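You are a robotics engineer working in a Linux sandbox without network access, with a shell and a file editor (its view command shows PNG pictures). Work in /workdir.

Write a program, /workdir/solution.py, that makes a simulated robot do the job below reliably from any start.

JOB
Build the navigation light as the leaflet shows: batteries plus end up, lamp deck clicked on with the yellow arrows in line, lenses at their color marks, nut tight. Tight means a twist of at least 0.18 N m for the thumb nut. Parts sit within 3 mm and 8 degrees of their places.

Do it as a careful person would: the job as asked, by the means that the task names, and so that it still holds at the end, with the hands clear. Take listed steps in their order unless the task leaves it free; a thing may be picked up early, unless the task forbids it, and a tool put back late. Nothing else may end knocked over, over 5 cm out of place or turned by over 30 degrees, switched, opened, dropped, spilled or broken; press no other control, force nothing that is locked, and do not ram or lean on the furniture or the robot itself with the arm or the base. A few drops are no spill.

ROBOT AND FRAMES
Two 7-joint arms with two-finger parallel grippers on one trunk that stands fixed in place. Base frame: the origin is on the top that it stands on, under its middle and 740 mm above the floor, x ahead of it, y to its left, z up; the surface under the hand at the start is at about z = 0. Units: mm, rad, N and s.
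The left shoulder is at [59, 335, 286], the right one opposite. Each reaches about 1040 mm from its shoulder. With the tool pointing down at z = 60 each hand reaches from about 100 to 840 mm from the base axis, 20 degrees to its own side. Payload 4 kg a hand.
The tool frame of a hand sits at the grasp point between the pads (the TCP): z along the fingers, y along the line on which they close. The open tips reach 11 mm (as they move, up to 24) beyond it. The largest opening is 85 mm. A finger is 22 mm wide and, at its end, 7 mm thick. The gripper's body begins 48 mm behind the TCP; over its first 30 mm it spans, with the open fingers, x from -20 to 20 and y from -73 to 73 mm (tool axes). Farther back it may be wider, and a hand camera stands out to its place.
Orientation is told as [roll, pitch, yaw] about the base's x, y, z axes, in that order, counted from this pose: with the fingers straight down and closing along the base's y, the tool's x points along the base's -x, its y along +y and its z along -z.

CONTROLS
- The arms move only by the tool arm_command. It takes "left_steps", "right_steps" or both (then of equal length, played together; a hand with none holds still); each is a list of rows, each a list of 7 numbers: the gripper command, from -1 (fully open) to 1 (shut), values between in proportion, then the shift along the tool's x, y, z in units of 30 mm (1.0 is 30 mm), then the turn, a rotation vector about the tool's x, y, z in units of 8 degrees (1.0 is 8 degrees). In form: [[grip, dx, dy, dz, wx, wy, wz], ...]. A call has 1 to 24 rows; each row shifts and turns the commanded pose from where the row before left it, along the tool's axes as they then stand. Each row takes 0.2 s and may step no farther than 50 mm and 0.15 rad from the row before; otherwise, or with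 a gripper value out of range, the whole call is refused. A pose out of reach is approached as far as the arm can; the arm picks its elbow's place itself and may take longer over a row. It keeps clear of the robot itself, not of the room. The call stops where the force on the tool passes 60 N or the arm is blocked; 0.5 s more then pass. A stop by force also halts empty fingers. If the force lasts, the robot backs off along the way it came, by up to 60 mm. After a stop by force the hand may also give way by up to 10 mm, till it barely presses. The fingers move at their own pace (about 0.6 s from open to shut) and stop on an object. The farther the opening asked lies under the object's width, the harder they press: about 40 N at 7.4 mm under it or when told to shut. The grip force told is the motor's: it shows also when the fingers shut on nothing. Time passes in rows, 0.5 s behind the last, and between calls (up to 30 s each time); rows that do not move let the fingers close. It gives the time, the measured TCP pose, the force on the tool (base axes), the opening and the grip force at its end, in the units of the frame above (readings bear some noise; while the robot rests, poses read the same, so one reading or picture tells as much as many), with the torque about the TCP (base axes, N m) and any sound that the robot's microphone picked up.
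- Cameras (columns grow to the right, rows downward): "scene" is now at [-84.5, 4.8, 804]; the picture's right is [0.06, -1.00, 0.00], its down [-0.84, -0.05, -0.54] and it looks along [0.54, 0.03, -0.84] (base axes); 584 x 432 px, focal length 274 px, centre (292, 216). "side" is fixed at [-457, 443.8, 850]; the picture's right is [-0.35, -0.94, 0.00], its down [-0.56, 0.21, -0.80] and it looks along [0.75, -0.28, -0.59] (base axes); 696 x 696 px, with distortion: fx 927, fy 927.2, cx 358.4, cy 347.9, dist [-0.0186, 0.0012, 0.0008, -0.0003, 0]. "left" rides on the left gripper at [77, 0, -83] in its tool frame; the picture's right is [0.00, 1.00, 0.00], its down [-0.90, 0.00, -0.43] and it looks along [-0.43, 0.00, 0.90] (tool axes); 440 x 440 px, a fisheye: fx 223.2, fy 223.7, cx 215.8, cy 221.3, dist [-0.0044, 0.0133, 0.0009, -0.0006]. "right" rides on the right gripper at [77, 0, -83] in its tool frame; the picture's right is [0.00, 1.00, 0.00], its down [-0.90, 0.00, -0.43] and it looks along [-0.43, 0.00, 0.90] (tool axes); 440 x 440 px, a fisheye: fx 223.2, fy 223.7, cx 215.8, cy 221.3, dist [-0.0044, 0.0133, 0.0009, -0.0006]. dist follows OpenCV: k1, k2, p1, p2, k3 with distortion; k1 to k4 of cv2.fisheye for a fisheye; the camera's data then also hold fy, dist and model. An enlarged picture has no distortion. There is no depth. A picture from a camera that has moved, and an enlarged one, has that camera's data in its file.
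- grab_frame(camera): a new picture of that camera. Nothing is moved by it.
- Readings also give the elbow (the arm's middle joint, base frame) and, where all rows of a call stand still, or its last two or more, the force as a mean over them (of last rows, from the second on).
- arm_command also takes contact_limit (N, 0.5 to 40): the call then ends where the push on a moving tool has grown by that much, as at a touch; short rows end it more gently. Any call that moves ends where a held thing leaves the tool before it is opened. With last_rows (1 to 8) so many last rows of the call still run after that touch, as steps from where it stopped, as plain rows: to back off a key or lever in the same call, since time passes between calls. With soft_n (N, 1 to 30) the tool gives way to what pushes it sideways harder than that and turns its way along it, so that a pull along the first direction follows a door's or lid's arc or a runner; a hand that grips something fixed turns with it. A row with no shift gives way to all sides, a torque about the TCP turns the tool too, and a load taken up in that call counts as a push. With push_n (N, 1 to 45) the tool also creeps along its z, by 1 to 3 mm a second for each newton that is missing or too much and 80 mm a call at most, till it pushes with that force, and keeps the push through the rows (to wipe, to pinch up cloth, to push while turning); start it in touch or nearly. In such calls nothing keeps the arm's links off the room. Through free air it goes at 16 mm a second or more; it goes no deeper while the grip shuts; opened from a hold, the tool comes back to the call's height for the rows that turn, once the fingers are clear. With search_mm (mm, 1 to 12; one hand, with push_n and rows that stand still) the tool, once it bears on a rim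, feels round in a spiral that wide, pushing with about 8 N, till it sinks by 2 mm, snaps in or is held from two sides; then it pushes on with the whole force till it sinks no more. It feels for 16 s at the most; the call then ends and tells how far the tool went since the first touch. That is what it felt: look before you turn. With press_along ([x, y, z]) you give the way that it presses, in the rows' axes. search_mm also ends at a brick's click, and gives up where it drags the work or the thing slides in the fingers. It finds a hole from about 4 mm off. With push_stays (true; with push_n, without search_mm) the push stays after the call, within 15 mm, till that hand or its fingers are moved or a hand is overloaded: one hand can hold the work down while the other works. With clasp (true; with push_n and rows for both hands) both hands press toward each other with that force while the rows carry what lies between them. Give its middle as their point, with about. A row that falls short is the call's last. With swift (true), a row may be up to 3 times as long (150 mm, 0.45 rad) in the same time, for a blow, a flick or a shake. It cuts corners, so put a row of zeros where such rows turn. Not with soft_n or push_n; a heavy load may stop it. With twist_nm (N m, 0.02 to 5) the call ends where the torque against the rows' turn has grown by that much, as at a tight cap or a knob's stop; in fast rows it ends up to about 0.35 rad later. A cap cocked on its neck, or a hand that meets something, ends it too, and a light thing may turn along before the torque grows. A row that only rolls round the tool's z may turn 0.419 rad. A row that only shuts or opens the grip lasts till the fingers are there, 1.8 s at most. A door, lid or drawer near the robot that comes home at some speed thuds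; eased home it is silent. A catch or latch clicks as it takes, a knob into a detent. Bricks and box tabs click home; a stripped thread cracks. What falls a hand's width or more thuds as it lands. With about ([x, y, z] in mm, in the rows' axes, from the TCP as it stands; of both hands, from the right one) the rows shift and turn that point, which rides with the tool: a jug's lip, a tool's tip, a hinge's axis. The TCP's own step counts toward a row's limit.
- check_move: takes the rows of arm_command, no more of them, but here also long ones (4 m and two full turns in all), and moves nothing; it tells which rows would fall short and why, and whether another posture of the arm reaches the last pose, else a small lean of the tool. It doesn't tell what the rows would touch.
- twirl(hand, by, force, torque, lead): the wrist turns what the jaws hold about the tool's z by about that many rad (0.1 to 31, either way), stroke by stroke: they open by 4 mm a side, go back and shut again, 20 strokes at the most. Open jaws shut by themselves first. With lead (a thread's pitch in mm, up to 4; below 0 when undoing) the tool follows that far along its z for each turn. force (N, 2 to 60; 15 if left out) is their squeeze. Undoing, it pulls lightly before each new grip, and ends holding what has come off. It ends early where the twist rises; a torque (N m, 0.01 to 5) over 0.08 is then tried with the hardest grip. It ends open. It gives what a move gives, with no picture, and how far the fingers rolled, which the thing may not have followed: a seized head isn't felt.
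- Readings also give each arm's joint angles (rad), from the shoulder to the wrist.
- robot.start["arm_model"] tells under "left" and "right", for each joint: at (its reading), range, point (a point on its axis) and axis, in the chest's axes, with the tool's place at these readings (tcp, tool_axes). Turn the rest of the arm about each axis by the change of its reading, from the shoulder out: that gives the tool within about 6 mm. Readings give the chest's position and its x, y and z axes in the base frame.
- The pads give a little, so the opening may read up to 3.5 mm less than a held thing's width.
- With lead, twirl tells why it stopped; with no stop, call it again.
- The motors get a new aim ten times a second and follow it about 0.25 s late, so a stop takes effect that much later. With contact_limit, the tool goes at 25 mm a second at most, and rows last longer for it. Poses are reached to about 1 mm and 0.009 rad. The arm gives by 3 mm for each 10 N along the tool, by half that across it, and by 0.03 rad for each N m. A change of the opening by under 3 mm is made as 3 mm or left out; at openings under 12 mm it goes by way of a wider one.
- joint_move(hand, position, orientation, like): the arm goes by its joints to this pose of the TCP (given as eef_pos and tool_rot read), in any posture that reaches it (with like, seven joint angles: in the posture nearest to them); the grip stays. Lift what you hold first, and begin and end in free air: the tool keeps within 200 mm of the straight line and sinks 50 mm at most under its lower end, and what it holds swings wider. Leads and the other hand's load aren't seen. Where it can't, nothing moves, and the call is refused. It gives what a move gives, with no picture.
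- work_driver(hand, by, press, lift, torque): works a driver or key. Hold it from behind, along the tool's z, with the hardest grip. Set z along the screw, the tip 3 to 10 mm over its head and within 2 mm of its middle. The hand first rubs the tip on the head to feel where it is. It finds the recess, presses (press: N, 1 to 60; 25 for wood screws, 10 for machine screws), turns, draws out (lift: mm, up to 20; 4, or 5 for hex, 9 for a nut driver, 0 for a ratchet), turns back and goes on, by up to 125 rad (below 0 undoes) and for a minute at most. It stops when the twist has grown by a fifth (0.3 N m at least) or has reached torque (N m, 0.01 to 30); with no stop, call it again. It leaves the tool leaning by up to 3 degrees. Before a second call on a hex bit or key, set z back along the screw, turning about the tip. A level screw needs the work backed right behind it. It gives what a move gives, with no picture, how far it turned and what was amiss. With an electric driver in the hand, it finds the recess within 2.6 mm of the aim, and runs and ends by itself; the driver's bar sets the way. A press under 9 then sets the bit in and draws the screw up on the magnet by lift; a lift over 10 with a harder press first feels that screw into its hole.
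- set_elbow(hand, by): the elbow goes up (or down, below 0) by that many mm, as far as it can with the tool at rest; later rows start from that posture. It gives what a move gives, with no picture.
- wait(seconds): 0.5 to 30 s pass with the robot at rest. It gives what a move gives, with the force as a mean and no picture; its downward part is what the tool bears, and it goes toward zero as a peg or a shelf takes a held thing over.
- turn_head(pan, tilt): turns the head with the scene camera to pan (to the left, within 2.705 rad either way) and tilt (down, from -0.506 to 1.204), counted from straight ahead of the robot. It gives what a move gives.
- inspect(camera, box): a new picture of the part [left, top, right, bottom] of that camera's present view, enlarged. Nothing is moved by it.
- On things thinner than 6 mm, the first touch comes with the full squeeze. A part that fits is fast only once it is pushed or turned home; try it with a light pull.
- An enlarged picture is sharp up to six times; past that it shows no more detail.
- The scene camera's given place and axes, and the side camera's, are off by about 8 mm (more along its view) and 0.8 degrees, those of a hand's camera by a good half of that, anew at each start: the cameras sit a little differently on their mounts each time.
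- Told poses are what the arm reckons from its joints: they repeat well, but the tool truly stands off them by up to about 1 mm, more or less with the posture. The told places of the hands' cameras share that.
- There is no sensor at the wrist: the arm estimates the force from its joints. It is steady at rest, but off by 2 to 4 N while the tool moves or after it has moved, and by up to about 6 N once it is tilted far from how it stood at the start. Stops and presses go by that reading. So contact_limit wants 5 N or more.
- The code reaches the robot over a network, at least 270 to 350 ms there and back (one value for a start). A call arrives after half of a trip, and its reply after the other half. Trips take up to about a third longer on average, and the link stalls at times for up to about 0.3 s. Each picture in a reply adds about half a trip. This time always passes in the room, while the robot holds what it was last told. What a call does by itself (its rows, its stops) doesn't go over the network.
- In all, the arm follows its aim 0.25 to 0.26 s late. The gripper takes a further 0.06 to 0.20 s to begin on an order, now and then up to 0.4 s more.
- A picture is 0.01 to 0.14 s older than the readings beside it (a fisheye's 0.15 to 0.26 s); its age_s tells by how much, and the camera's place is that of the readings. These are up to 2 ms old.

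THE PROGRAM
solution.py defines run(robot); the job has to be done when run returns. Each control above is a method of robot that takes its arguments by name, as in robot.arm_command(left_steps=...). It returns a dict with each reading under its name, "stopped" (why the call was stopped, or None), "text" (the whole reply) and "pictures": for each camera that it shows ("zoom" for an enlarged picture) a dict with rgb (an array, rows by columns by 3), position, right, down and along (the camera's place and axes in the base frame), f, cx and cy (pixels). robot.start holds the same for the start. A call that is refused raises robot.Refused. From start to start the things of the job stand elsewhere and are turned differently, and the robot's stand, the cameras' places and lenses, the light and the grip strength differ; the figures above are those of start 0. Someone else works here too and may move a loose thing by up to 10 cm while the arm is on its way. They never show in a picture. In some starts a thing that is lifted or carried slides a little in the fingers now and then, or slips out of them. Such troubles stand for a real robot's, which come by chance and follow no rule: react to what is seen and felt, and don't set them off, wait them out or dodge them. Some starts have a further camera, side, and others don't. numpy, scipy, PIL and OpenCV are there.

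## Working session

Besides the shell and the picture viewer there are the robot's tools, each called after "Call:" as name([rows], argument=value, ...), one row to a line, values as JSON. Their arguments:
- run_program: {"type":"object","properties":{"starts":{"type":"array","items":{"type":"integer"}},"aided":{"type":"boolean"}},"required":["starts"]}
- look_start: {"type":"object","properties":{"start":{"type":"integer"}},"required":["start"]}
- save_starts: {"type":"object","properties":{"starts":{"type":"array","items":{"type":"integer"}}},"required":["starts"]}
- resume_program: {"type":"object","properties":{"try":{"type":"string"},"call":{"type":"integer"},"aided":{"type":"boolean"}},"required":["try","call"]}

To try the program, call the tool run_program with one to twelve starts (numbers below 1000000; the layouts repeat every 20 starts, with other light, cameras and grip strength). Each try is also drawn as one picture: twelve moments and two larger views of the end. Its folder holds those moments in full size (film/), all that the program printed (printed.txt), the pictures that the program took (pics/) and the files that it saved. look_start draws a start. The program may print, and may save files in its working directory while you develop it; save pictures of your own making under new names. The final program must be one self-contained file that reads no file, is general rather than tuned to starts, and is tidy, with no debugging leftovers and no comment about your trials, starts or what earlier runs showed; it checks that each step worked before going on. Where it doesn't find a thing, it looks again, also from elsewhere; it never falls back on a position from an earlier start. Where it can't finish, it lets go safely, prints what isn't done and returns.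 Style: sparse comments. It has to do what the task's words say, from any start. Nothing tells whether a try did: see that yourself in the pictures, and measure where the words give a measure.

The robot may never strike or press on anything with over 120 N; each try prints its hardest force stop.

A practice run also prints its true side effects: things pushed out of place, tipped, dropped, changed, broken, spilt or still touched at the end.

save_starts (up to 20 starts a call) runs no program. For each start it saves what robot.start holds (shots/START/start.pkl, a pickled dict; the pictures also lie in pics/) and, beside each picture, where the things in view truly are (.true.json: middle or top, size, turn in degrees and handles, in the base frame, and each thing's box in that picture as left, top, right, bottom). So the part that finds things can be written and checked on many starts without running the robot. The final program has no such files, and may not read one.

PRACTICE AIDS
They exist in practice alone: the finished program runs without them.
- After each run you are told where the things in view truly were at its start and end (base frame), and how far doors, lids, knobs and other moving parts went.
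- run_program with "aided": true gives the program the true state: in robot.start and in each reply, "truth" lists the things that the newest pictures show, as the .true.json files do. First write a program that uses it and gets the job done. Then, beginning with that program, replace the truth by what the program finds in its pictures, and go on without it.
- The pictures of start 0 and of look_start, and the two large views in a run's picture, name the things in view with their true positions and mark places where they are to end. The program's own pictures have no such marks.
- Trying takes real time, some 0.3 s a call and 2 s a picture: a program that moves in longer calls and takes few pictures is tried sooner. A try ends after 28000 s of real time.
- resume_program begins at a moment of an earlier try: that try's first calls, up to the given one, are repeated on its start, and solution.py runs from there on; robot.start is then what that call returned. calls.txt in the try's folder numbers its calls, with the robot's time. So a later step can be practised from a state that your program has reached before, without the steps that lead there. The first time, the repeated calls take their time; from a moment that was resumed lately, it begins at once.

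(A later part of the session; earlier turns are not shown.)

View /workdir/m.png

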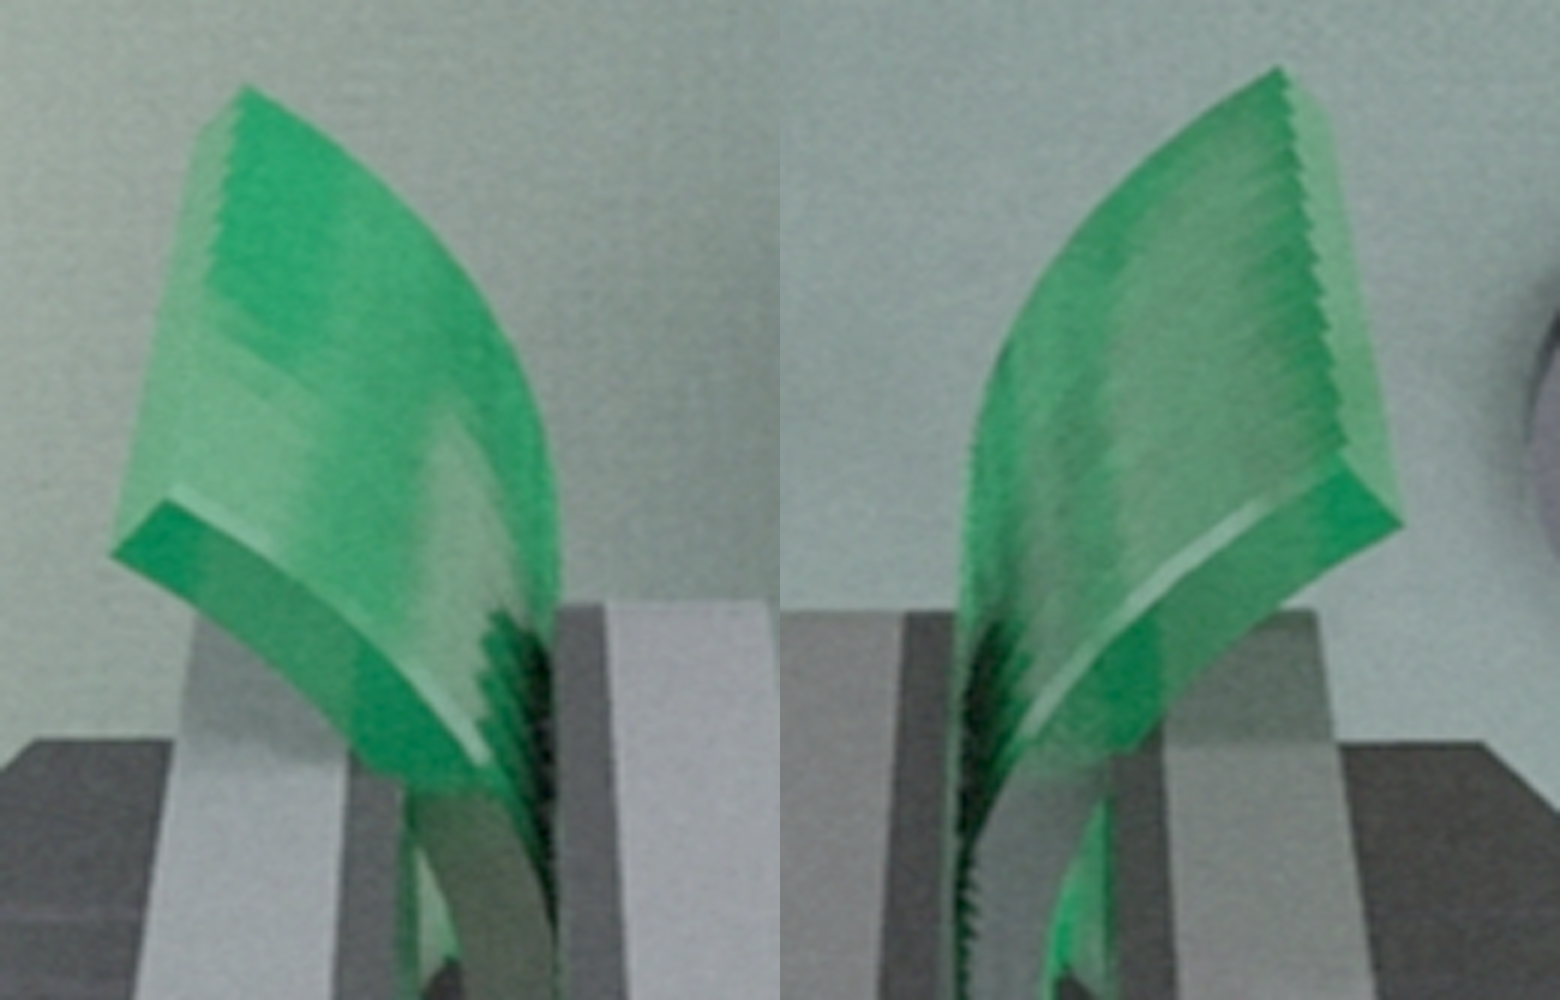

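```bash
cd /workdir; wc -l src/*.py; cat src/a_base.py src/b_arm.py src/c_shape.py
```

```text
   72 src/a_base.py
  132 src/b_arm.py
  189 src/c_shape.py
  296 src/d_vision.py
  250 src/e_rig.py
  201 src/f_bench.py
  333 src/g_hands.py
  321 src/h_job.py
 1794 total
"""Builds the navigation light: batteries, seal ring, lamp deck, lamp ring, lenses, lid, thumb nut.

Lengths are in mm and angles in rad. Poses are 4 x 4 matrices in the base frame.
"""
import warnings

import cv2
import numpy as np
from scipy.spatial.transform import Rotation

HANDS = ("left", "right")
OTHER = {"left": "right", "right": "left"}
COLOURS = ("table", "dark", "white", "red", "green", "blue", "yellow", "orange", "wood", "steel", "mirror", "led", "hand", "grey", "cell")
DEG = np.pi / 180
UP = np.array([0.0, 0.0, 1.0])


class Setback(Exception):
    """A step did not work; it may be tried again."""


def shift(x=0.0, y=0.0, z=0.0):
    pose = np.eye(4)
    pose[:3, 3] = x, y, z
    return pose


def turn(x=0.0, y=0.0, z=0.0):
    pose = np.eye(4)
    pose[:3, :3] = Rotation.from_rotvec([x, y, z]).as_matrix()
    return pose


def inverse(pose):
    return np.linalg.inv(pose)


def apply(pose, points):
    return np.asarray(points, float) @ pose[:3, :3].T + pose[:3, 3]


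def unit(v):
    return v / np.maximum(np.linalg.norm(v, axis=-1, keepdims=True), 1e-9)


def wrap(angle):
    return (angle + np.pi) % (2 * np.pi) - np.pi


def heading(v):
    return np.arctan2(v[1], v[0])


def tilt(pose):
    return np.arccos(np.clip(pose[2, 2], -1, 1))


def difference(a, b):
    """Distance and angle between two poses."""
    return np.linalg.norm(a[:3, 3] - b[:3, 3]), Rotation.from_matrix(a[:3, :3].T @ b[:3, :3]).magnitude()


def circle(count):
    return np.arange(count) * 2 * np.pi / count


def polar(radius, angle):
    return radius * np.stack([np.cos(angle), np.sin(angle)], -1)


DOWN = turn(y=np.pi)


# ---------------------------------------------------------------- arms and free space

def tip_reach(opening):
    """How far the fingertips stand beyond the TCP at this opening."""
    sine = 0.649 - (85 - opening) / 114.3
    return min(24.0, 11 + 57.15 * (np.sqrt(1 - sine ** 2) - 0.761))


def hand_balls(opening):
    """The hand as balls (x, y, z, radius) in the tool frame."""
    tip, half = tip_reach(opening), opening / 2
    balls = [(0, 0, z, 39) for z in (-115, -155, -195, -235, -275)] + [(81, 0, -90, 20), (-52, 0, -93, 22)]
    for side in (-1, 1):
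        knuckle, link = np.array([half + 14, tip - 47]), np.array([49 + opening / 10, -58])
        balls += [(62, 25 * side, -143, 24), (0, 18 * side, -69, 21), (0, side * link[0], link[1], 16),
                  (0, side * knuckle[0], knuckle[1], 14),
                  (0, side * (knuckle[0] + link[0]) / 2, (knuckle[1] + link[1]) / 2, 15)]
        balls += [(x, side * (half + 3.3), tip - 3.5, 3.5) for x in (-7, 0, 7)]
        balls += [(x, side * (half + 6.5), tip - z, 6.5) for x in (-4.5, 4.5) for z in (13, 23, 33)]
    return np.array(balls, float)


def trunk_balls():
    foot = [(0, 0, 25, 52), (0, 0, 65, 45), (50, 0, 100, 30), (10, 0, 100, 34), (-55, 0, 100, 38)]
    pole = [(-160 * s, 0, 100 + 650 * s, 27) for s in np.linspace(0.05, 1, 17)]
    return np.array(foot + pole + [(-130, 0, 800, 85)], float)


class Arm:
    """Kinematics of one arm, for many postures at once."""

    def __init__(self, model, chest):
        self.at = np.array(model["at"])
        self.low, self.high = np.array(model["range"]).T
        self.points = np.array(model["point"]) + chest
        self.axes = unit(np.array(model["axis"]))
        self.tool = shift(*(np.array(model["tcp"]) + chest))
        self.tool[:3, :3] = Rotation.from_matrix(np.array(model["tool_axes"]).T).as_matrix()
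        self.column = np.array([(*self.points[0, :2], z, 50) for z in (30, 100, 170, 230)])

    def chain(self, q):
        """Joint points, joint axes and tool pose."""
        rot, pos = np.tile(np.eye(3), (len(q), 1, 1)), np.zeros((len(q), 3))
        points, axes = [], []
        for i, (point, axis) in enumerate(zip(self.points, self.axes)):
            points.append(rot @ point + pos)
            axes.append(rot @ axis)
            cross = np.cross(np.eye(3), axis)
            angle = (q[:, i] - self.at[i])[:, None, None]
            rot = rot @ (np.eye(3) + np.sin(angle) * cross + (1 - np.cos(angle)) * (cross @ cross))
            pos = points[-1] - rot @ point
        tool = np.tile(np.eye(4), (len(q), 1, 1))
        tool[:, :3, :3], tool[:, :3, 3] = rot, pos
        return np.stack(points, 1), np.stack(axes, 1), tool @ self.tool

    def seed(self, poses, swivel):
        wrist = poses[:, :3, 3] - 310 * poses[:, :3, 2] - self.points[1]
        q = np.tile([0, 0.4, 0, 1.7, 0, 1.0, 0], (len(poses), 1))
        q[:, 2] = swivel
        q[:, 0] = np.arctan2(wrist[:, 1], wrist[:, 0]) * self.axes[0, 2] + 0.8 * q[:, 2]
        axes = np.swapaxes(self.chain(q)[2][:, :3, :3], 1, 2) @ poses[:, :3, :3]
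        roll = np.arctan2(axes[:, 1, 0] - axes[:, 0, 1], axes[:, 0, 0] + axes[:, 1, 1])
        q[:, 6] = roll * np.sign(self.axes[6] @ self.tool[:3, 2])
        return q

    def solve(self, poses, seeds):
        """Postures for these poses, with the third joint as seeded, and their distance from the joints' ends."""
        q, error = seeds.copy(), np.ones(len(seeds))
        for _ in range(30):
            busy = error > 2e-4
            if not busy.any():
                break
            points, axes, tool = self.chain(q[busy])
            spin = Rotation.from_matrix(poses[busy, :3, :3] @ np.swapaxes(tool[:, :3, :3], 1, 2)).as_rotvec()
            miss = np.c_[(poses[busy, :3, 3] - tool[:, :3, 3]) / 300, spin]
            error[busy] = np.linalg.norm(miss, axis=1)
            jacobian = np.concatenate([np.cross(axes, tool[:, None, :3, 3] - points) / 300, axes], 2)
            jacobian[:, 2] = 0
            normal = np.swapaxes(jacobian, 1, 2) @ jacobian + 1e-3 * np.eye(6)
            step = (jacobian @ np.linalg.solve(normal, miss[..., None]))[..., 0]
            q[busy] += step / np.maximum(1, np.abs(step).max(1, keepdims=True) / 0.5)
        q = wrap(q)
        slack = np.minimum(q - self.low, self.high - q)
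        slack[:, 3] = np.minimum(slack[:, 3], q[:, 3] - 0.25)
        return q, np.where(error < 2e-3, slack.min(1), -1)

    def balls(self, q, hand):
        """Ball centres and radii: eight for the shoulder and upper arm, then the rest, the hand last."""
        points, axes, tool = self.chain(q)
        shoulder, elbow, wrist = points[:, 1], points[:, 3], points[:, 5]
        links = [(shoulder + s * axes[:, 1], 52) for s in (-28, 28)]
        links += [(shoulder + s * (elbow - shoulder), 48) for s in np.linspace(0.15, 0.85, 6)]
        links += [(elbow + s * axes[:, 3], 52) for s in (-28, 28)]
        links += [(elbow + s * (wrist - elbow), 43) for s in (0.2, 0.4, 0.6, 0.8)]
        links += [(wrist + s * axes[:, 5], 42) for s in (-20, 20)]
        in_hand = np.einsum("nij,mj->nmi", tool[:, :3, :3], hand[:, :3]) + tool[:, None, :3, 3]
        centres = np.concatenate([np.stack([c for c, _ in links], 1), in_hand], 1)
        return centres, np.r_[[r for _, r in links], hand[:, 3]]


def ball_gap(centres, radii, others, other_radii):
    apart = np.linalg.norm(centres[:, :, None] - others[..., None, :, :], axis=3)
    return (apart - radii[:, None] - other_radii).min((1, 2))


class Room:
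    """What the arms have to keep clear of, apart from the parts."""

    def __init__(self):
        self.low = np.array([-130.0, -445.0])
        self.high = np.array([620.0, 445.0])
        self.leaflet = None
        self.trunk = trunk_balls()

    def admit(self, place):
        """The table goes on for a good hand's width round every part."""
        self.low = np.minimum(self.low, place[:2] - 115)
        self.high = np.maximum(self.high, place[:2] + 115)

    def gap(self, centres, radii):
        border = np.minimum(centres[..., :2] - self.low, self.high - centres[..., :2])
        border[..., 0] += np.maximum(centres[..., 2] - 400, 0)
        gap = border.min(2) + 15
        if self.leaflet is None:
            gap = np.minimum(gap, np.hypot(np.maximum(280 - centres[..., 0], 0), np.maximum(centres[..., 2] - 270, 0)))
        else:
            x, y, z = np.moveaxis(apply(inverse(self.leaflet), centres), 2, 0)
            across = np.maximum.reduce([0.892 * x + 0.453 * z, z - 265, -195 - x])
            gap = np.minimum(gap, np.hypot(np.maximum(across, 0), np.maximum(np.abs(y) - 210, 0)))
        return (gap - radii).min(1)



# ---------------------------------------------------------------- shapes

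def chord(eye, rays, x, y, radius):
    """Where rays enter and leave an upright cylinder."""
    offset = eye[:2] - (x, y)
    square = np.maximum((rays[:, :2] ** 2).sum(1), 1e-12)
    middle = -(rays[:, :2] @ offset) / square
    spread = middle ** 2 - (offset @ offset - radius ** 2) / square
    half = np.where(spread > 0, np.sqrt(np.abs(spread)), -1.0)
    return middle - half, middle + half


class Solid:
    """A flat figure drawn out along z: a convex polygon, or a disc or sector with round bores."""

    def __init__(self, colour, low, high, radius=0.0, bore=0.0, at=(0, 0), span=0.0, corners=(), holes=()):
        self.colour, self.low, self.high = COLOURS.index(colour), low, high
        self.radius, self.at, self.span = radius, np.array(at, float), span or np.pi
        self.bores = list(holes) + ([(*at, bore)] if bore else [])
        self.planes = [(UP, high), (-UP, -low)]
        self.corners = np.array(corners, float).reshape(-1, 2)
        sides = list(zip(self.corners, np.roll(self.corners, -1, 0)))
        if span:
            ends = polar(1, np.array([-span, span]))
            sides = [(bore * ends[0], radius * ends[0]), (radius * ends[1], bore * ends[1])]
            self.corners = np.vstack(sides)
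        points, tangents = [], []
        for a, b in sides:
            normal = np.array([b[1] - a[1], a[0] - b[0], 0])
            self.planes.append((normal, normal[:2] @ a))
            points.append(a + spaced(np.linalg.norm(b - a))[:, None] * (b - a))
            tangents.append(np.tile(unit(b - a), (len(points[-1]), 1)))
        for x, y, r in self.bores + ([(*at, radius)] if radius else []):
            angles = (2 * spaced(2 * self.span * r + 15) - 1) * self.span
            points.append(polar(r, angles) + (x, y))
            tangents.append(polar(1, angles + np.pi / 2))
        self.loop = np.c_[np.vstack(points), np.vstack(tangents)]
        self.hull = np.vstack([np.insert(self.loop[:, :2], 2, z, axis=1) for z in (low, high)])
        self.mark = high - low < 0.3

    def depth(self, eye, rays):
        near, far = np.zeros(len(rays)), np.full(len(rays), np.inf)
        for normal, offset in self.planes:
            slope = rays @ normal + 1e-12
            crossing = (offset - eye @ normal) / slope
            near = np.where(slope < 0, np.maximum(near, crossing), near)
            far = np.where(slope > 0, np.minimum(far, crossing), far)
        if self.radius:
            enter, leave = chord(eye, rays, *self.at, self.radius)
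            near, far = np.maximum(near, enter), np.minimum(far, leave)
        for bore in self.bores:
            enter, leave = chord(eye, rays, *bore)
            near = np.where((near > enter) & (near < leave), leave, near)
        return np.where(near < far, near, np.inf)

    def edges(self, eye):
        """Rows of a point and its tangent, on the rims and on the outline as seen from eye."""
        levels = (self.high, self.low) if self.high - self.low > 1 else (self.high,)
        rows = [np.insert(self.loop, [2, 4], [z, 0], axis=1) for z in levels]
        posts, toward = list(self.corners), eye[:2] - self.at
        if 0 < self.radius < np.linalg.norm(toward):
            angles = heading(toward) + np.array([-1, 1]) * np.arccos(self.radius / np.linalg.norm(toward))
            posts += list(self.at + polar(self.radius, angles[np.abs(wrap(angles)) <= self.span]))
        if self.high - self.low > 3:
            rows += [[(*post, z, 0, 0, 1) for z in self.low + spaced(self.high - self.low) * (self.high - self.low)]
                     for post in posts]
        return np.vstack(rows)


class Placed:
    """A solid at a pose within a larger shape."""

    def __init__(self, solid, pose):
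        self.solid, self.pose, self.back = solid, pose, inverse(pose)
        self.colour, self.mark, self.hull = solid.colour, solid.mark, apply(pose, solid.hull)

    def depth(self, eye, rays):
        return self.solid.depth(apply(self.back, eye), rays @ self.pose[:3, :3])

    def edges(self, eye):
        rows = self.solid.edges(apply(self.back, eye))
        return np.c_[apply(self.pose, rows[:, :3]), rows[:, 3:] @ self.pose[:3, :3].T]


def spaced(length):
    count = int(length / 2.5) + 1
    return (np.arange(count) + 0.5) / count


def box(x0, x1, y0, y1):
    return [(x0, y0), (x1, y0), (x1, y1), (x0, y1)]


def cast(bodies, eye, rays):
    """Depth and colour of what each ray meets first, among bodies of (solids, pose)."""
    nearest, colour = np.full(len(rays), np.inf), np.zeros(len(rays), int)
    for solids, pose in bodies:
        local_eye, local_rays = (eye - pose[:3, 3]) @ pose[:3, :3], rays @ pose[:3, :3]
        for solid in solids:
            depth = solid.depth(local_eye, local_rays)
            colour[depth < nearest] = solid.colour
            nearest = np.minimum(nearest, depth)
    return nearest, colour


def finger_solids(opening):
    tip, half = tip_reach(opening), opening / 2
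    solids = [Solid("hand", -130, -46, corners=box(-21, 21, -66, 66))]
    for side in (-1, 1):
        for width, inner, outer, low, high in ((11.6, -0.2, 7.6, tip - 39, tip + 0.6), (10.6, 5, 13.5, tip - 48, tip - 5.5),
                                               (20, 1, 34, -60, tip - 41)):
            solids.append(Solid("hand", low, high, corners=box(-width, width, *sorted(side * (half + np.array([inner, outer]))))))
    return solids


def ring(radius, levels, count, size, span=0.0):
    angles = np.linspace(-span, span, count) if span else circle(count)
    return [(*polar(radius, angle), z, size) for z in levels for angle in angles]


class Shape:
    """A kind of part, with z along its axis. Its rests are the poses in which it stays on the table."""

    def __init__(self, name, solids, balls, key, area, pitches, turns=1, count=1, ease=1.0, pieces=()):
        self.name, self.solids, self.key, self.area = name, solids, key, area
        self.turns, self.count, self.ease, self.pieces = turns, count, ease, pieces
        self.balls = np.array(balls, float)
        self.hull = np.vstack([solid.hull for solid in solids])
        self.centre = (self.hull.min(0) + self.hull.max(0)) / 2
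        self.size = np.linalg.norm(self.hull - self.centre, axis=1).max()
        self.rests = [self.resting(turn(y=pitch * DEG)) for pitch in pitches]

    def shown(self, pose):
        """Its solids; without the painted marks when it lies on its side, where its roll isn't known."""
        return [solid for solid in self.solids if pose[2, 2] > 0.5 or not solid.mark]

    def resting(self, pose):
        """The pose moved so that the part's middle is over the origin and the part is on the table."""
        lowest = apply(pose, self.hull)[:, 2].min() if pose[2, 2] < 1 else 0
        return shift(*-apply(pose, self.centre)[:2], -lowest) @ pose

    def upturned(self, pose):
        return pose @ shift(z=2 * self.centre[2]) @ turn(x=np.pi)

    def placed_balls(self, pose):
        return np.c_[apply(pose, self.balls[:, :3]), self.balls[:, 3]]

    def joined(self, pieces):
        """This shape with further shapes on it, given with their poses."""
        solids = self.solids + [Placed(solid, pose) for shape, pose in pieces for solid in shape.solids]
        balls = np.vstack([self.balls] + [shape.placed_balls(pose) for shape, pose in pieces])
        return Shape(self.name, solids, balls, self.key, (1500, 15000), [0], self.turns, pieces=[shape for shape, _ in pieces])


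def lens_shape(colour, span):
    return Shape(colour + " lens", [Solid(colour, 0, 35.8, 27.6, 24.45, span=span)], ring(26, (6, 18, 30), 5, 7, span - 0.15),
                 colour, (70, 2600), (0, 90, -90), turns=24, ease=0.9 if colour == "white" else 1.1)


HOLES = polar(13.8, circle(4) + np.pi / 4)
BASE = Shape("base", [Solid("dark", 0.5, 10, 49.9), Solid("dark", 15.8, 24.2, 30.5),
                      Solid("dark", 24.2, 44, 25.1, holes=[(*hole, 7.5) for hole in HOLES]),
                      Solid("yellow", 12.7, 12.9, corners=[(34.3, -7.2), (47.2, 0), (34.3, 7.2)])],
             ring(40, [3], 12, 12) + ring(15, [33], 6, 13), "dark", (2600, 13000), [0], turns=36)
BATTERY = Shape("battery", [Solid("blue", 0, 33.1, 7), Solid("yellow", 33.1, 47.5, 7), Solid("steel", 47.5, 48.5, 6.9),
                            Solid("steel", 49.1, 50, 2.5)],
                ring(0, (6, 19, 31, 44), 1, 8), "cell", (50, 1100), (0, 90, 180), count=4, ease=1.2)
SEAL = Shape("seal ring", [Solid("orange", 0, 8, 30.45, 25.6)], ring(28, [4], 16, 6), "orange", (250, 2400), [0])
DECK = Shape("lamp deck", [Solid("dark", 0, 41.7, 30.4, 26.3), Solid("dark", 41.7, 48, 31.5, 28.4),
                           Solid("dark", 42, 42.9, 28), Solid("mirror", 48.7, 49.6, 22.2),
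                           Solid("steel", 49.6, 78, 4.5), Solid("steel", 78, 104, 3),
                           Solid("yellow", 49.6, 49.8, corners=[(9, -7.2), (22.4, 0), (9, 7.2)]),
                           Solid("red", 49.6, 49.8, 4.2, at=polar(16, 0.982)),
                           Solid("green", 49.6, 49.8, 4.2, at=polar(16, -0.982))],
             ring(20, (11, 37), 8, 14) + ring(0, (58, 71, 84, 97), 1, 7), "dark", (1200, 5500), (0, 88.5), turns=24)
LAMP = Shape("lamp ring", [Solid("led", 0.5, 19.7, 9, 4.9)], ring(0, [10], 1, 13), "led", (90, 750), (0, 90), ease=0.85)
LENSES = [lens_shape("white", 64.1 * DEG), lens_shape("green", 52.6 * DEG), lens_shape("red", 52.6 * DEG)]
LID = Shape("lid", [Solid("dark", 0, 5.5, 31.6), Solid("dark", 7.6, 16.4, 11.05, 3.5)],
            ring(23, [4], 8, 11) + ring(0, [8], 1, 13), "dark", (1300, 4800), (0, 180))
NUT = Shape("thumb nut", [Solid("yellow", 5.1, 13.5, 12.8), Solid("yellow", 3.7, 15, 12, 3.3), Solid("yellow", 0, 3.7, 7.4, 3.3)],
            ring(0, [8], 1, 15), "yellow", (200, 1000), (0, 180, 90))
BLOCK = Shape("cell block", [Solid("wood", 0, 18, corners=box(-80, 80, -22, 22), holes=[(x, 0, 7.5) for x in (-57, -19, 19, 57)])],
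              [(x, y, 7, 15) for x in np.linspace(-69, 69, 7) for y in (-11, 11)], "wood", (2500, 12000), [0], turns=24)
LEAFLET = [Solid("white", -210, 210, corners=[(0, 0), (-135, 265), (-193, 0)])]
TRUNK = [Solid("hand", 0, 60, 48), Solid("hand", 60, 120, corners=box(-80, 70, -26, 26)),
         Solid("hand", 0, 330, 45, at=(60, 335)), Solid("hand", 0, 330, 45, at=(60, -335))]
SHAPES = [BLOCK, BASE, DECK, LID, SEAL, *LENSES, BATTERY, NUT, LAMP]
```

```bash
cd /workdir; cat src/d_vision.py
```

```text
# ---------------------------------------------------------------- seeing

ON_TABLE = np.array([30, 30, 0.02, 1e-4, 1e-4, 0.5])


def camera_pose(frame):
    pose = shift(*frame["position"])
    pose[:3, :3] = Rotation.from_matrix(np.array([frame["right"], frame["down"], frame["along"]]).T).as_matrix()
    return pose


def ramp(value, start, end):
    return np.clip((value - start) / (end - start), 0, 1)


def chroma(rgb):
    """Red and blue against green, and their blend that is the same in sun and shade."""
    logs = np.log(cv2.GaussianBlur(rgb.astype(np.float32), (0, 0), 0.9) + 3)
    red, blue = logs[..., 0] - logs[..., 1], logs[..., 2] - logs[..., 1]
    return red, blue, 0.5 * red + 0.85 * blue


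def table_tint(rgb):
    """The chroma of the green table top, which shows the camera's colour cast."""
    red, blue, blend = chroma(rgb)
    lit = (rgb[..., 1] > 45) & (rgb[..., 1] < 235)
    counts, bins = np.histogram(blend[lit], 60, (-0.3, 0.06))
    counts = np.convolve(counts, np.hanning(9), "same")
    peaks = np.flatnonzero((counts >= np.roll(counts, 1)) & (counts >= np.roll(counts, -1)) & (counts >= 0.3 * counts.max()))
    table = lit & (np.abs(blend - bins[peaks[0]]) < 0.025)
    return np.median(red[table]), np.median(blue[table])


class View:
    """A pinhole picture, with the share that each colour has in each pixel."""

    def __init__(self, frame, mount, tint, bodies=()):
        self.told, self.mount, self.bodies = camera_pose(frame), mount, list(bodies)
        self.f, self.middle = frame["f"], np.array([frame["cx"], frame["cy"]]) - 0.5
        self.rgb = frame["rgb"]  # dbg
        r, g, b = np.moveaxis(cv2.GaussianBlur(frame["rgb"].astype(np.float32), (0, 0), 0.8), 2, 0)
        self.size = np.array(g.shape[::-1])
        self.features = np.dstack([(r + 2 * g + b) / 4, 1.5 * (r - g), 1.5 * (b - g)])
        red, blue, _ = chroma(frame["rgb"])
        red, blue = red - tint[0], blue - tint[1]
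        blend, hue, depth = 0.5 * red + 0.85 * blue, np.arctan2(blue, red) / DEG, np.hypot(red, blue)

        def band(low, high, least):
            return ramp(hue, low - 3, low + 3) * ramp(hue, high + 3, high - 3) * ramp(depth, 0.75 * least, 1.25 * least)

        share = {"red": band(-18, 16, 0.4), "orange": band(-50, -20, 0.58), "yellow": band(-105, -55, 0.3),
                 "green": band(-172, -132, 0.3), "blue": band(122, 168, 0.22),
                 "wood": band(-56, -24, 0.25) * ramp(depth, 0.75, 0.55)}
        pale = 1 - np.clip(sum(share.values()), 0, 1)
        grey = pale * np.maximum(ramp(blend, 0.035, 0.07), ramp(g, 22, 14)) * ramp(depth, 0.4, 0.3)
        table = pale * (1 - grey) * ramp(blend, -0.14, -0.08) * ramp(depth, 0.35, 0.25)
        around = [cv2.blur(image, (91, 91)) for image in (table * g + 0.02 * np.median(g), table + 0.02)]
        light = g * around[1] / np.maximum(around[0], 1e-3)
        share.update(table=table, grey=grey, steel=grey, hand=grey, mirror=grey + table, dark=grey * ramp(light, 1.5, 1.1),
                     white=grey * ramp(light, 0.5, 0.85))
        share["led"] = np.minimum(grey + share["yellow"] + share["wood"] + pale * ramp(red, 0.06, 0.12) * ramp(light, 1.05, 1.25), 1)
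        share["blue"] = share["blue"] + grey * ramp(hue, 70, 105) * ramp(depth, 0.08, 0.14)
        share["cell"] = share["blue"] + share["yellow"]
        self.share = np.array([share[colour] for colour in COLOURS], np.float32)

    @property
    def pose(self):
        return self.told @ self.mount

    def project(self, points):
        local = apply(inverse(self.pose), points)
        return self.f * local[..., :2] / np.maximum(local[..., 2:], 1) + self.middle

    def rays(self, pixels):
        return unit(np.insert((pixels - self.middle) / self.f, 2, 1, axis=-1) @ self.pose[:3, :3].T)

    def ground(self, pixel, height):
        ray = self.rays(np.array(pixel, float))
        return self.pose[:3, 3] + ray * (height - self.pose[2, 3]) / min(ray[2], -0.05)

    def scale(self, point):
        """Pixels per mm at this point."""
        return self.f / max(apply(inverse(self.pose), point)[2], 1)

    def shows(self, pixels, margin=1):
        return np.all((pixels >= margin) & (pixels < self.size - 1 - margin), axis=-1)

    def colour(self, colours, pixels):
        u, v = np.moveaxis(np.clip(np.rint(pixels), 0, self.size - 1).astype(int), -1, 0)
        return self.share[colours, v, u]

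    def cover(self, shape, pose, others=()):
        """A grid of pixels over a part, with the colour that it gives each (0 beside it, -1 where it is hidden)."""
        hull = self.project(apply(pose, shape.hull))
        stride = max(np.sqrt(np.prod(np.ptp(hull, axis=0))) / 28, 1)
        low, high = np.maximum(hull.min(0) - 4 * stride, -stride), np.minimum(hull.max(0) + 4 * stride, self.size)
        pixels = np.dstack(np.meshgrid(*[np.arange(a, max(a + 1, b), stride) for a, b in zip(low, high)]))
        eye, rays = self.pose[:3, 3], self.rays(pixels.reshape(-1, 2))
        depth, colours = cast([(shape.shown(pose), pose)], eye, rays)
        limit = np.minimum(depth, np.linalg.norm(apply(pose, shape.centre) - eye))
        colours[cast(self.bodies + list(others), eye, rays)[0] < limit - 0.3] = -1
        return pixels, colours.reshape(pixels.shape[:2])

    def likeness(self, pixels, colours, moves=np.zeros(2)):
        """How well a cover, moved by so many pixels, matches the picture: its own colours, and the table's round it."""
        colours = np.where(self.shows(pixels), colours, -1)
        inside = colours > 0
        halo = (cv2.dilate(inside.astype(np.uint8), np.ones((7, 7), np.uint8)) > 0) & (colours == 0)
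        weights = np.bincount(colours[inside])[colours[inside]] ** -0.5
        own = self.colour(colours[inside], pixels[inside] + moves[..., None, :]) @ weights / max(weights.sum(), 4)
        return own, self.colour(0, pixels[halo] + moves[..., None, :]).sum(-1) / max(halo.sum(), 10)

    def marks(self, shape, pose, others=()):
        """How much of the painted marks is seen in their places, less how much is missed there."""
        eye, total = self.pose[:3, 3], 0.0
        for mark in (solid for solid in shape.shown(pose) if solid.mark):
            points = apply(pose, (mark.hull[::2] + mark.hull.mean(0)) / 2)
            pixels = self.project(points)
            depth = cast([(shape.solids, pose)] + self.bodies + list(others), eye, unit(points - eye))[0]
            seen = self.shows(pixels) & (depth > np.linalg.norm(points - eye, axis=1) - 1)
            total += (seen * (2 * self.colour(mark.colour, pixels) - 1)).mean()
        return total

    def edges(self, solids, pose, others, reach):
        """Model edge points, their normals in the picture, and how far and how clearly an edge is seen beside each."""
        eye = self.pose[:3, 3]
        rows = np.vstack([solid.edges(apply(inverse(pose), eye)) for solid in solids])
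        points = apply(pose, rows[:, :3])
        pixels = self.project(points)
        along = self.project(points + 0.1 * rows[:, 3:] @ pose[:3, :3].T) - pixels
        normals = unit(along)[:, ::-1] * (1, -1)
        scale = self.scale(points.mean(0))
        probes = self.rays(pixels + np.array([0, -2.0, 2.0])[:, None, None] * normals).reshape(-1, 3)
        own, own_colour = cast([(solids, pose)], eye, probes)
        rest, rest_colour = cast(self.bodies + list(others), eye, probes)
        distance = np.linalg.norm(points - eye, axis=1)
        seen = self.shows(pixels, 3) & (own.reshape(3, -1)[0] > distance - 0.5) & (rest.reshape(3, -1).min(0) > distance - 1)
        _, before, after = np.where(own < rest, own_colour, rest_colour).reshape(3, -1)[:, seen, None]
        points, pixels, normals = points[seen], pixels[seen], normals[seen]
        length = np.minimum(np.linalg.norm(along[seen], axis=1) / (0.07 * scale), 1)
        if len(points) == 0:
            return points, normals, length, length, length
        reach = np.clip(reach * scale, 1.5, 45)
        steps = np.arange(-int(2 * reach) - 2, int(2 * reach) + 3) / 2
        path = pixels[:, None] + steps[:, None] * normals[:, None]
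        profile = sum(cv2.remap(self.features, (path + side * normals[:, None, ::-1] * (1, -1)).astype(np.float32), None,
                                cv2.INTER_LINEAR, borderMode=cv2.BORDER_REPLICATE) for side in (-1.5, 0, 1.5)) / 3
        slope = np.linalg.norm(profile[:, 2:] - profile[:, :-2], axis=2)
        path, steps, aside = path[:, 2:-2], steps[2:-2], 2.2 * normals[:, None]
        change = (self.colour(before, path - aside) - self.colour(before, path + aside)
                  + self.colour(after, path + aside) - self.colour(after, path - aside))
        greys = [COLOURS.index(colour) for colour in ("dark", "steel", "mirror", "hand")]
        plain = (before == after) | (np.isin(before, greys) & np.isin(after, greys))
        inner = 0.5 * np.maximum(self.colour(before, path - aside) * self.colour(after, path + aside), 0.2)
        peak = (slope[:, 1:-1] >= slope[:, :-2]) & (slope[:, 1:-1] >= slope[:, 2:])
        strength = peak * np.where(plain, inner, 0.1 + 0.9 * ramp(change, 0.1, 0.9)) * slope[:, 1:-1] / (slope[:, 1:-1] + 5)
        row, best = np.arange(len(points)), np.argmax(strength * np.exp(-0.5 * (steps / reach) ** 2), axis=1)
        low, mid, high = (slope[row, best + k] for k in range(3))
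        offset = steps[best] + 0.25 * np.clip((low - high) / np.minimum(low - 2 * mid + high, -1e-3), -1, 1)
        return points, normals, offset, strength[row, best] * length, np.where(plain[:, 0], 0.4, 0.8) * length


def twist(vector):
    return shift(*vector[:3]) @ turn(*vector[3:])


def fit(solids, pose, views, spread=ON_TABLE, reach=4.0, others=(), frame=None, mount_spread=None):
    """Moves a part onto its edges in the views; gives the pose and the share of the edges that are found there.

    It may shift and turn along the axes of frame, by about spread. With mount_spread the views' camera is set right too.
    """
    frame = shift(*pose[:3, 3]) if frame is None else frame
    start, mount, moves = inverse(frame) @ pose, views[0].mount, np.zeros(12)
    prior = np.diag(np.r_[spread, np.full(6, 1e-6) if mount_spread is None else mount_spread] ** -2.0)
    quality = 0.0
    for reach in [r for r in (12, 8, 5.5, 4, 2.7, 1.8, 1.2, 0.8, 0.6) if r <= reach]:
        rows, misses, weights, found, wanted = [], [], [], 0.0, 1e-6
        for view in views:
            points, normals, offsets, strengths, ideal = view.edges(solids, pose, others, reach)
            seen = apply(inverse(view.pose), points)
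            pull = np.c_[normals, -(normals * seen[:, :2]).sum(1) / seen[:, 2]]
            on_part = pull @ view.pose[:3, :3].T @ frame[:3, :3]
            arms = apply(inverse(frame), points) - moves[:3]
            rows.append(np.c_[on_part, np.cross(arms, on_part), -pull, -np.cross(seen, pull)])
            misses.append(offsets * seen[:, 2] / view.f)
            blur = 0.25 + 0.6 * seen[:, 2] / view.f
            weights.append(strengths / blur ** 2 / 4)
            found += (strengths * (np.abs(misses[-1]) < 1.3 * blur)).sum()
            wanted += ideal.sum()
        rows, misses, weights = np.vstack(rows), np.concatenate(misses), np.concatenate(weights)
        step, quality = np.zeros(12), found / wanted
        for _ in range(4):
            trust = weights / (1 + ((misses - rows @ step) / (0.3 * reach)) ** 2)
            step = np.linalg.solve(rows.T @ (trust[:, None] * rows) + prior, rows.T @ (trust * misses) - prior @ moves)
        moves += step
        pose = frame @ twist(moves[:6]) @ start
        if mount_spread is not None:
            for view in views:
                view.mount = mount @ twist(moves[6:])
    return pose, quality


def patches(view, shape):
    """Pixels at which a part of this shape may have its middle."""
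    if shape.key == "dark":
        mask = cv2.medianBlur((view.share[0] < 0.5).astype(np.uint8), 5)
        _, labels, stats, _ = cv2.connectedComponentsWithStats(1 - mask)
        mask[stats[labels, 4] < 2000] = 1
        room = cv2.GaussianBlur(cv2.distanceTransform(mask, cv2.DIST_L2, 5), (0, 0), 2)
        grey = cv2.dilate(cv2.blur(view.share[COLOURS.index("grey")], (25, 25)), np.ones((25, 25))) > 0.3
        middles = np.argwhere((room >= cv2.dilate(room, np.ones((15, 15)))) & (room > 8) & grey)[:, ::-1]
        areas = np.pi * room[middles[:, 1], middles[:, 0]] ** 2
    else:
        mask = (view.share[COLOURS.index(shape.key)] > 0.5).astype(np.uint8)
        mask = cv2.medianBlur(cv2.morphologyEx(mask, cv2.MORPH_CLOSE, np.ones((5, 5))), 3)
        _, _, stats, middles = cv2.connectedComponentsWithStats(mask)
        middles, areas = middles[1:], stats[1:, 4]
    kept = []
    for middle, area in zip(middles[areas > 15], areas[areas > 15]):
        place, eye = view.ground(middle, 15), view.pose[:3, 3]
        if shape.area[0] < area / view.scale(place) ** 2 < shape.area[1] and np.hypot(*place[:2]) < 1100:
            if cast(view.bodies, eye, view.rays(middle)[None])[0] > np.linalg.norm(place - eye):
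                kept.append(middle)
    return kept[:12]


def rate(view, shape, pose, quality, others=()):
    """A score up to 1 for a fitted part, from its colours, the table round it and its edges."""
    inside, halo = view.likeness(*view.cover(shape, pose, others))
    return shape.ease * inside * (0.3 + 0.7 * halo) * np.interp(quality, (0, 0.6, 1), (0.2, 0.92, 1.1))


def detect(view, shape, anyhow=False, others=()):
    """Parts of a shape on the table, as (score, pose). With anyhow, also those that do not stand as they should."""
    found = []
    rests = shape.rests if anyhow or shape is DECK else shape.rests[:1]
    keys = [COLOURS.index(colour) for colour in ("blue", "yellow")] if shape is BATTERY else range(1, len(COLOURS))
    steps = 6 if shape.pieces else 2
    nearby = np.mgrid[-steps:steps + 1, -steps:steps + 1].reshape(2, -1).T * min(0.12 * shape.size, 5)
    for middle in patches(view, shape):
        guesses = []
        for rest in rests:
            height = apply(rest, shape.centre)[2]
            for yaw in circle(shape.turns if abs(rest[2, 2]) > 0.9 else 24):
                pose = shift(*view.ground(middle, height)[:2]) @ turn(z=yaw) @ rest
                pixels, colours = view.cover(shape, pose, others)
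                weights = np.isin(colours, keys).astype(np.uint8)
                if weights.any():
                    if shape.key == "dark":
                        weights = cv2.distanceTransform(np.pad(weights, 1), cv2.DIST_L2, 5)[1:-1, 1:-1] ** 4
                    moves = middle - np.tensordot(weights / weights.sum(), pixels) + nearby * view.scale(pose[:3, 3])
                    inside, halo = view.likeness(pixels, colours, moves)
                    scores = inside * (0.3 + 0.7 * halo)
                    move = view.ground(middle + moves[np.argmax(scores)], height) - view.ground(middle, height)
                    guesses.append((scores.max(), shift(*move) @ pose))
        best = (0, None)
        for likeness, pose in sorted(guesses, key=lambda guess: -guess[0])[:4]:
            if likeness > 0.3 and best[0] < 0.85:
                pose, quality = fit(shape.shown(pose), pose, [view], reach=5.5, others=others, frame=shift(*apply(pose, shape.centre)))
                if view.shows(view.project(apply(pose, shape.hull))).mean() > 0.75:
                    usual = 1 if tilt(pose) < 0.3 or shape is DECK else 0.9
                    best = max(best, (usual * rate(view, shape, pose, quality, others), pose), key=lambda guess: guess[0])
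        if best[0] > 0.3:
            found.append(best)
    return found


def find_leaflet(view):
    """The leaflet's pose, from its three darkest drawings, its blank paper and the table before it; or None."""
    def face(places):
        return np.array([(-0.453 * up, across, 0.892 * up) for across, up in places])

    drawings = [face([(y + dy, up + du) for dy, du in polar(r, circle(6))])
                for y, up, r in ((101, 47, 23), (-101, 35, 15), (-152, 225, 20))]
    paper = face([(y, up) for y in (-195, -150, -50, 0, 45, 160, 195) for up in (12, 45, 78)] + [(130, 285), (195, 285)])
    table = np.array([(12, y, 0) for y in np.linspace(-200, 200, 9)] + [(-12, -225, 0), (-12, 225, 0)])
    grey = view.share[COLOURS.index("grey")]
    light = view.features[..., 0] / np.maximum(cv2.blur(view.features[..., 0], (25, 25)), 1)

    def score(pose):
        def at(image, points):
            u, v = np.clip(np.rint(view.project(apply(pose, points))), 0, view.size - 1).astype(int).T
            return image[v, u]
        dark = np.prod([ramp(at(light, points), 0.95, 0.6).mean() + 0.1 for points in drawings]) ** (1 / 3)
        return dark * (at(grey, paper) * ramp(at(light, paper), 0.8, 1)).mean() * at(view.share[0], table).mean()

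    _, _, stats, middles = cv2.connectedComponentsWithStats(((light < 0.7) & (grey > 0.5)).astype(np.uint8))
    discs = [view.ground(middle, 42) for middle, area in zip(middles, stats[:, 4]) if 40 < area < 1500]
    poses = [shift(*disc[:2]) @ turn(z=yaw) @ shift(21, -101) for disc in discs if np.hypot(*disc[:2]) < 1100 for yaw in circle(72)]
    pose = max(poses, key=score, default=np.eye(4))
    for step in (8, 4, 2):
        pose = max((pose @ shift(x, y) @ turn(z=yaw / 300) for x in (0, -step, step) for y in (0, -step, step)
                    for yaw in (0, -step, step)), key=score)
    return pose if score(pose) > 0.4 else None
```

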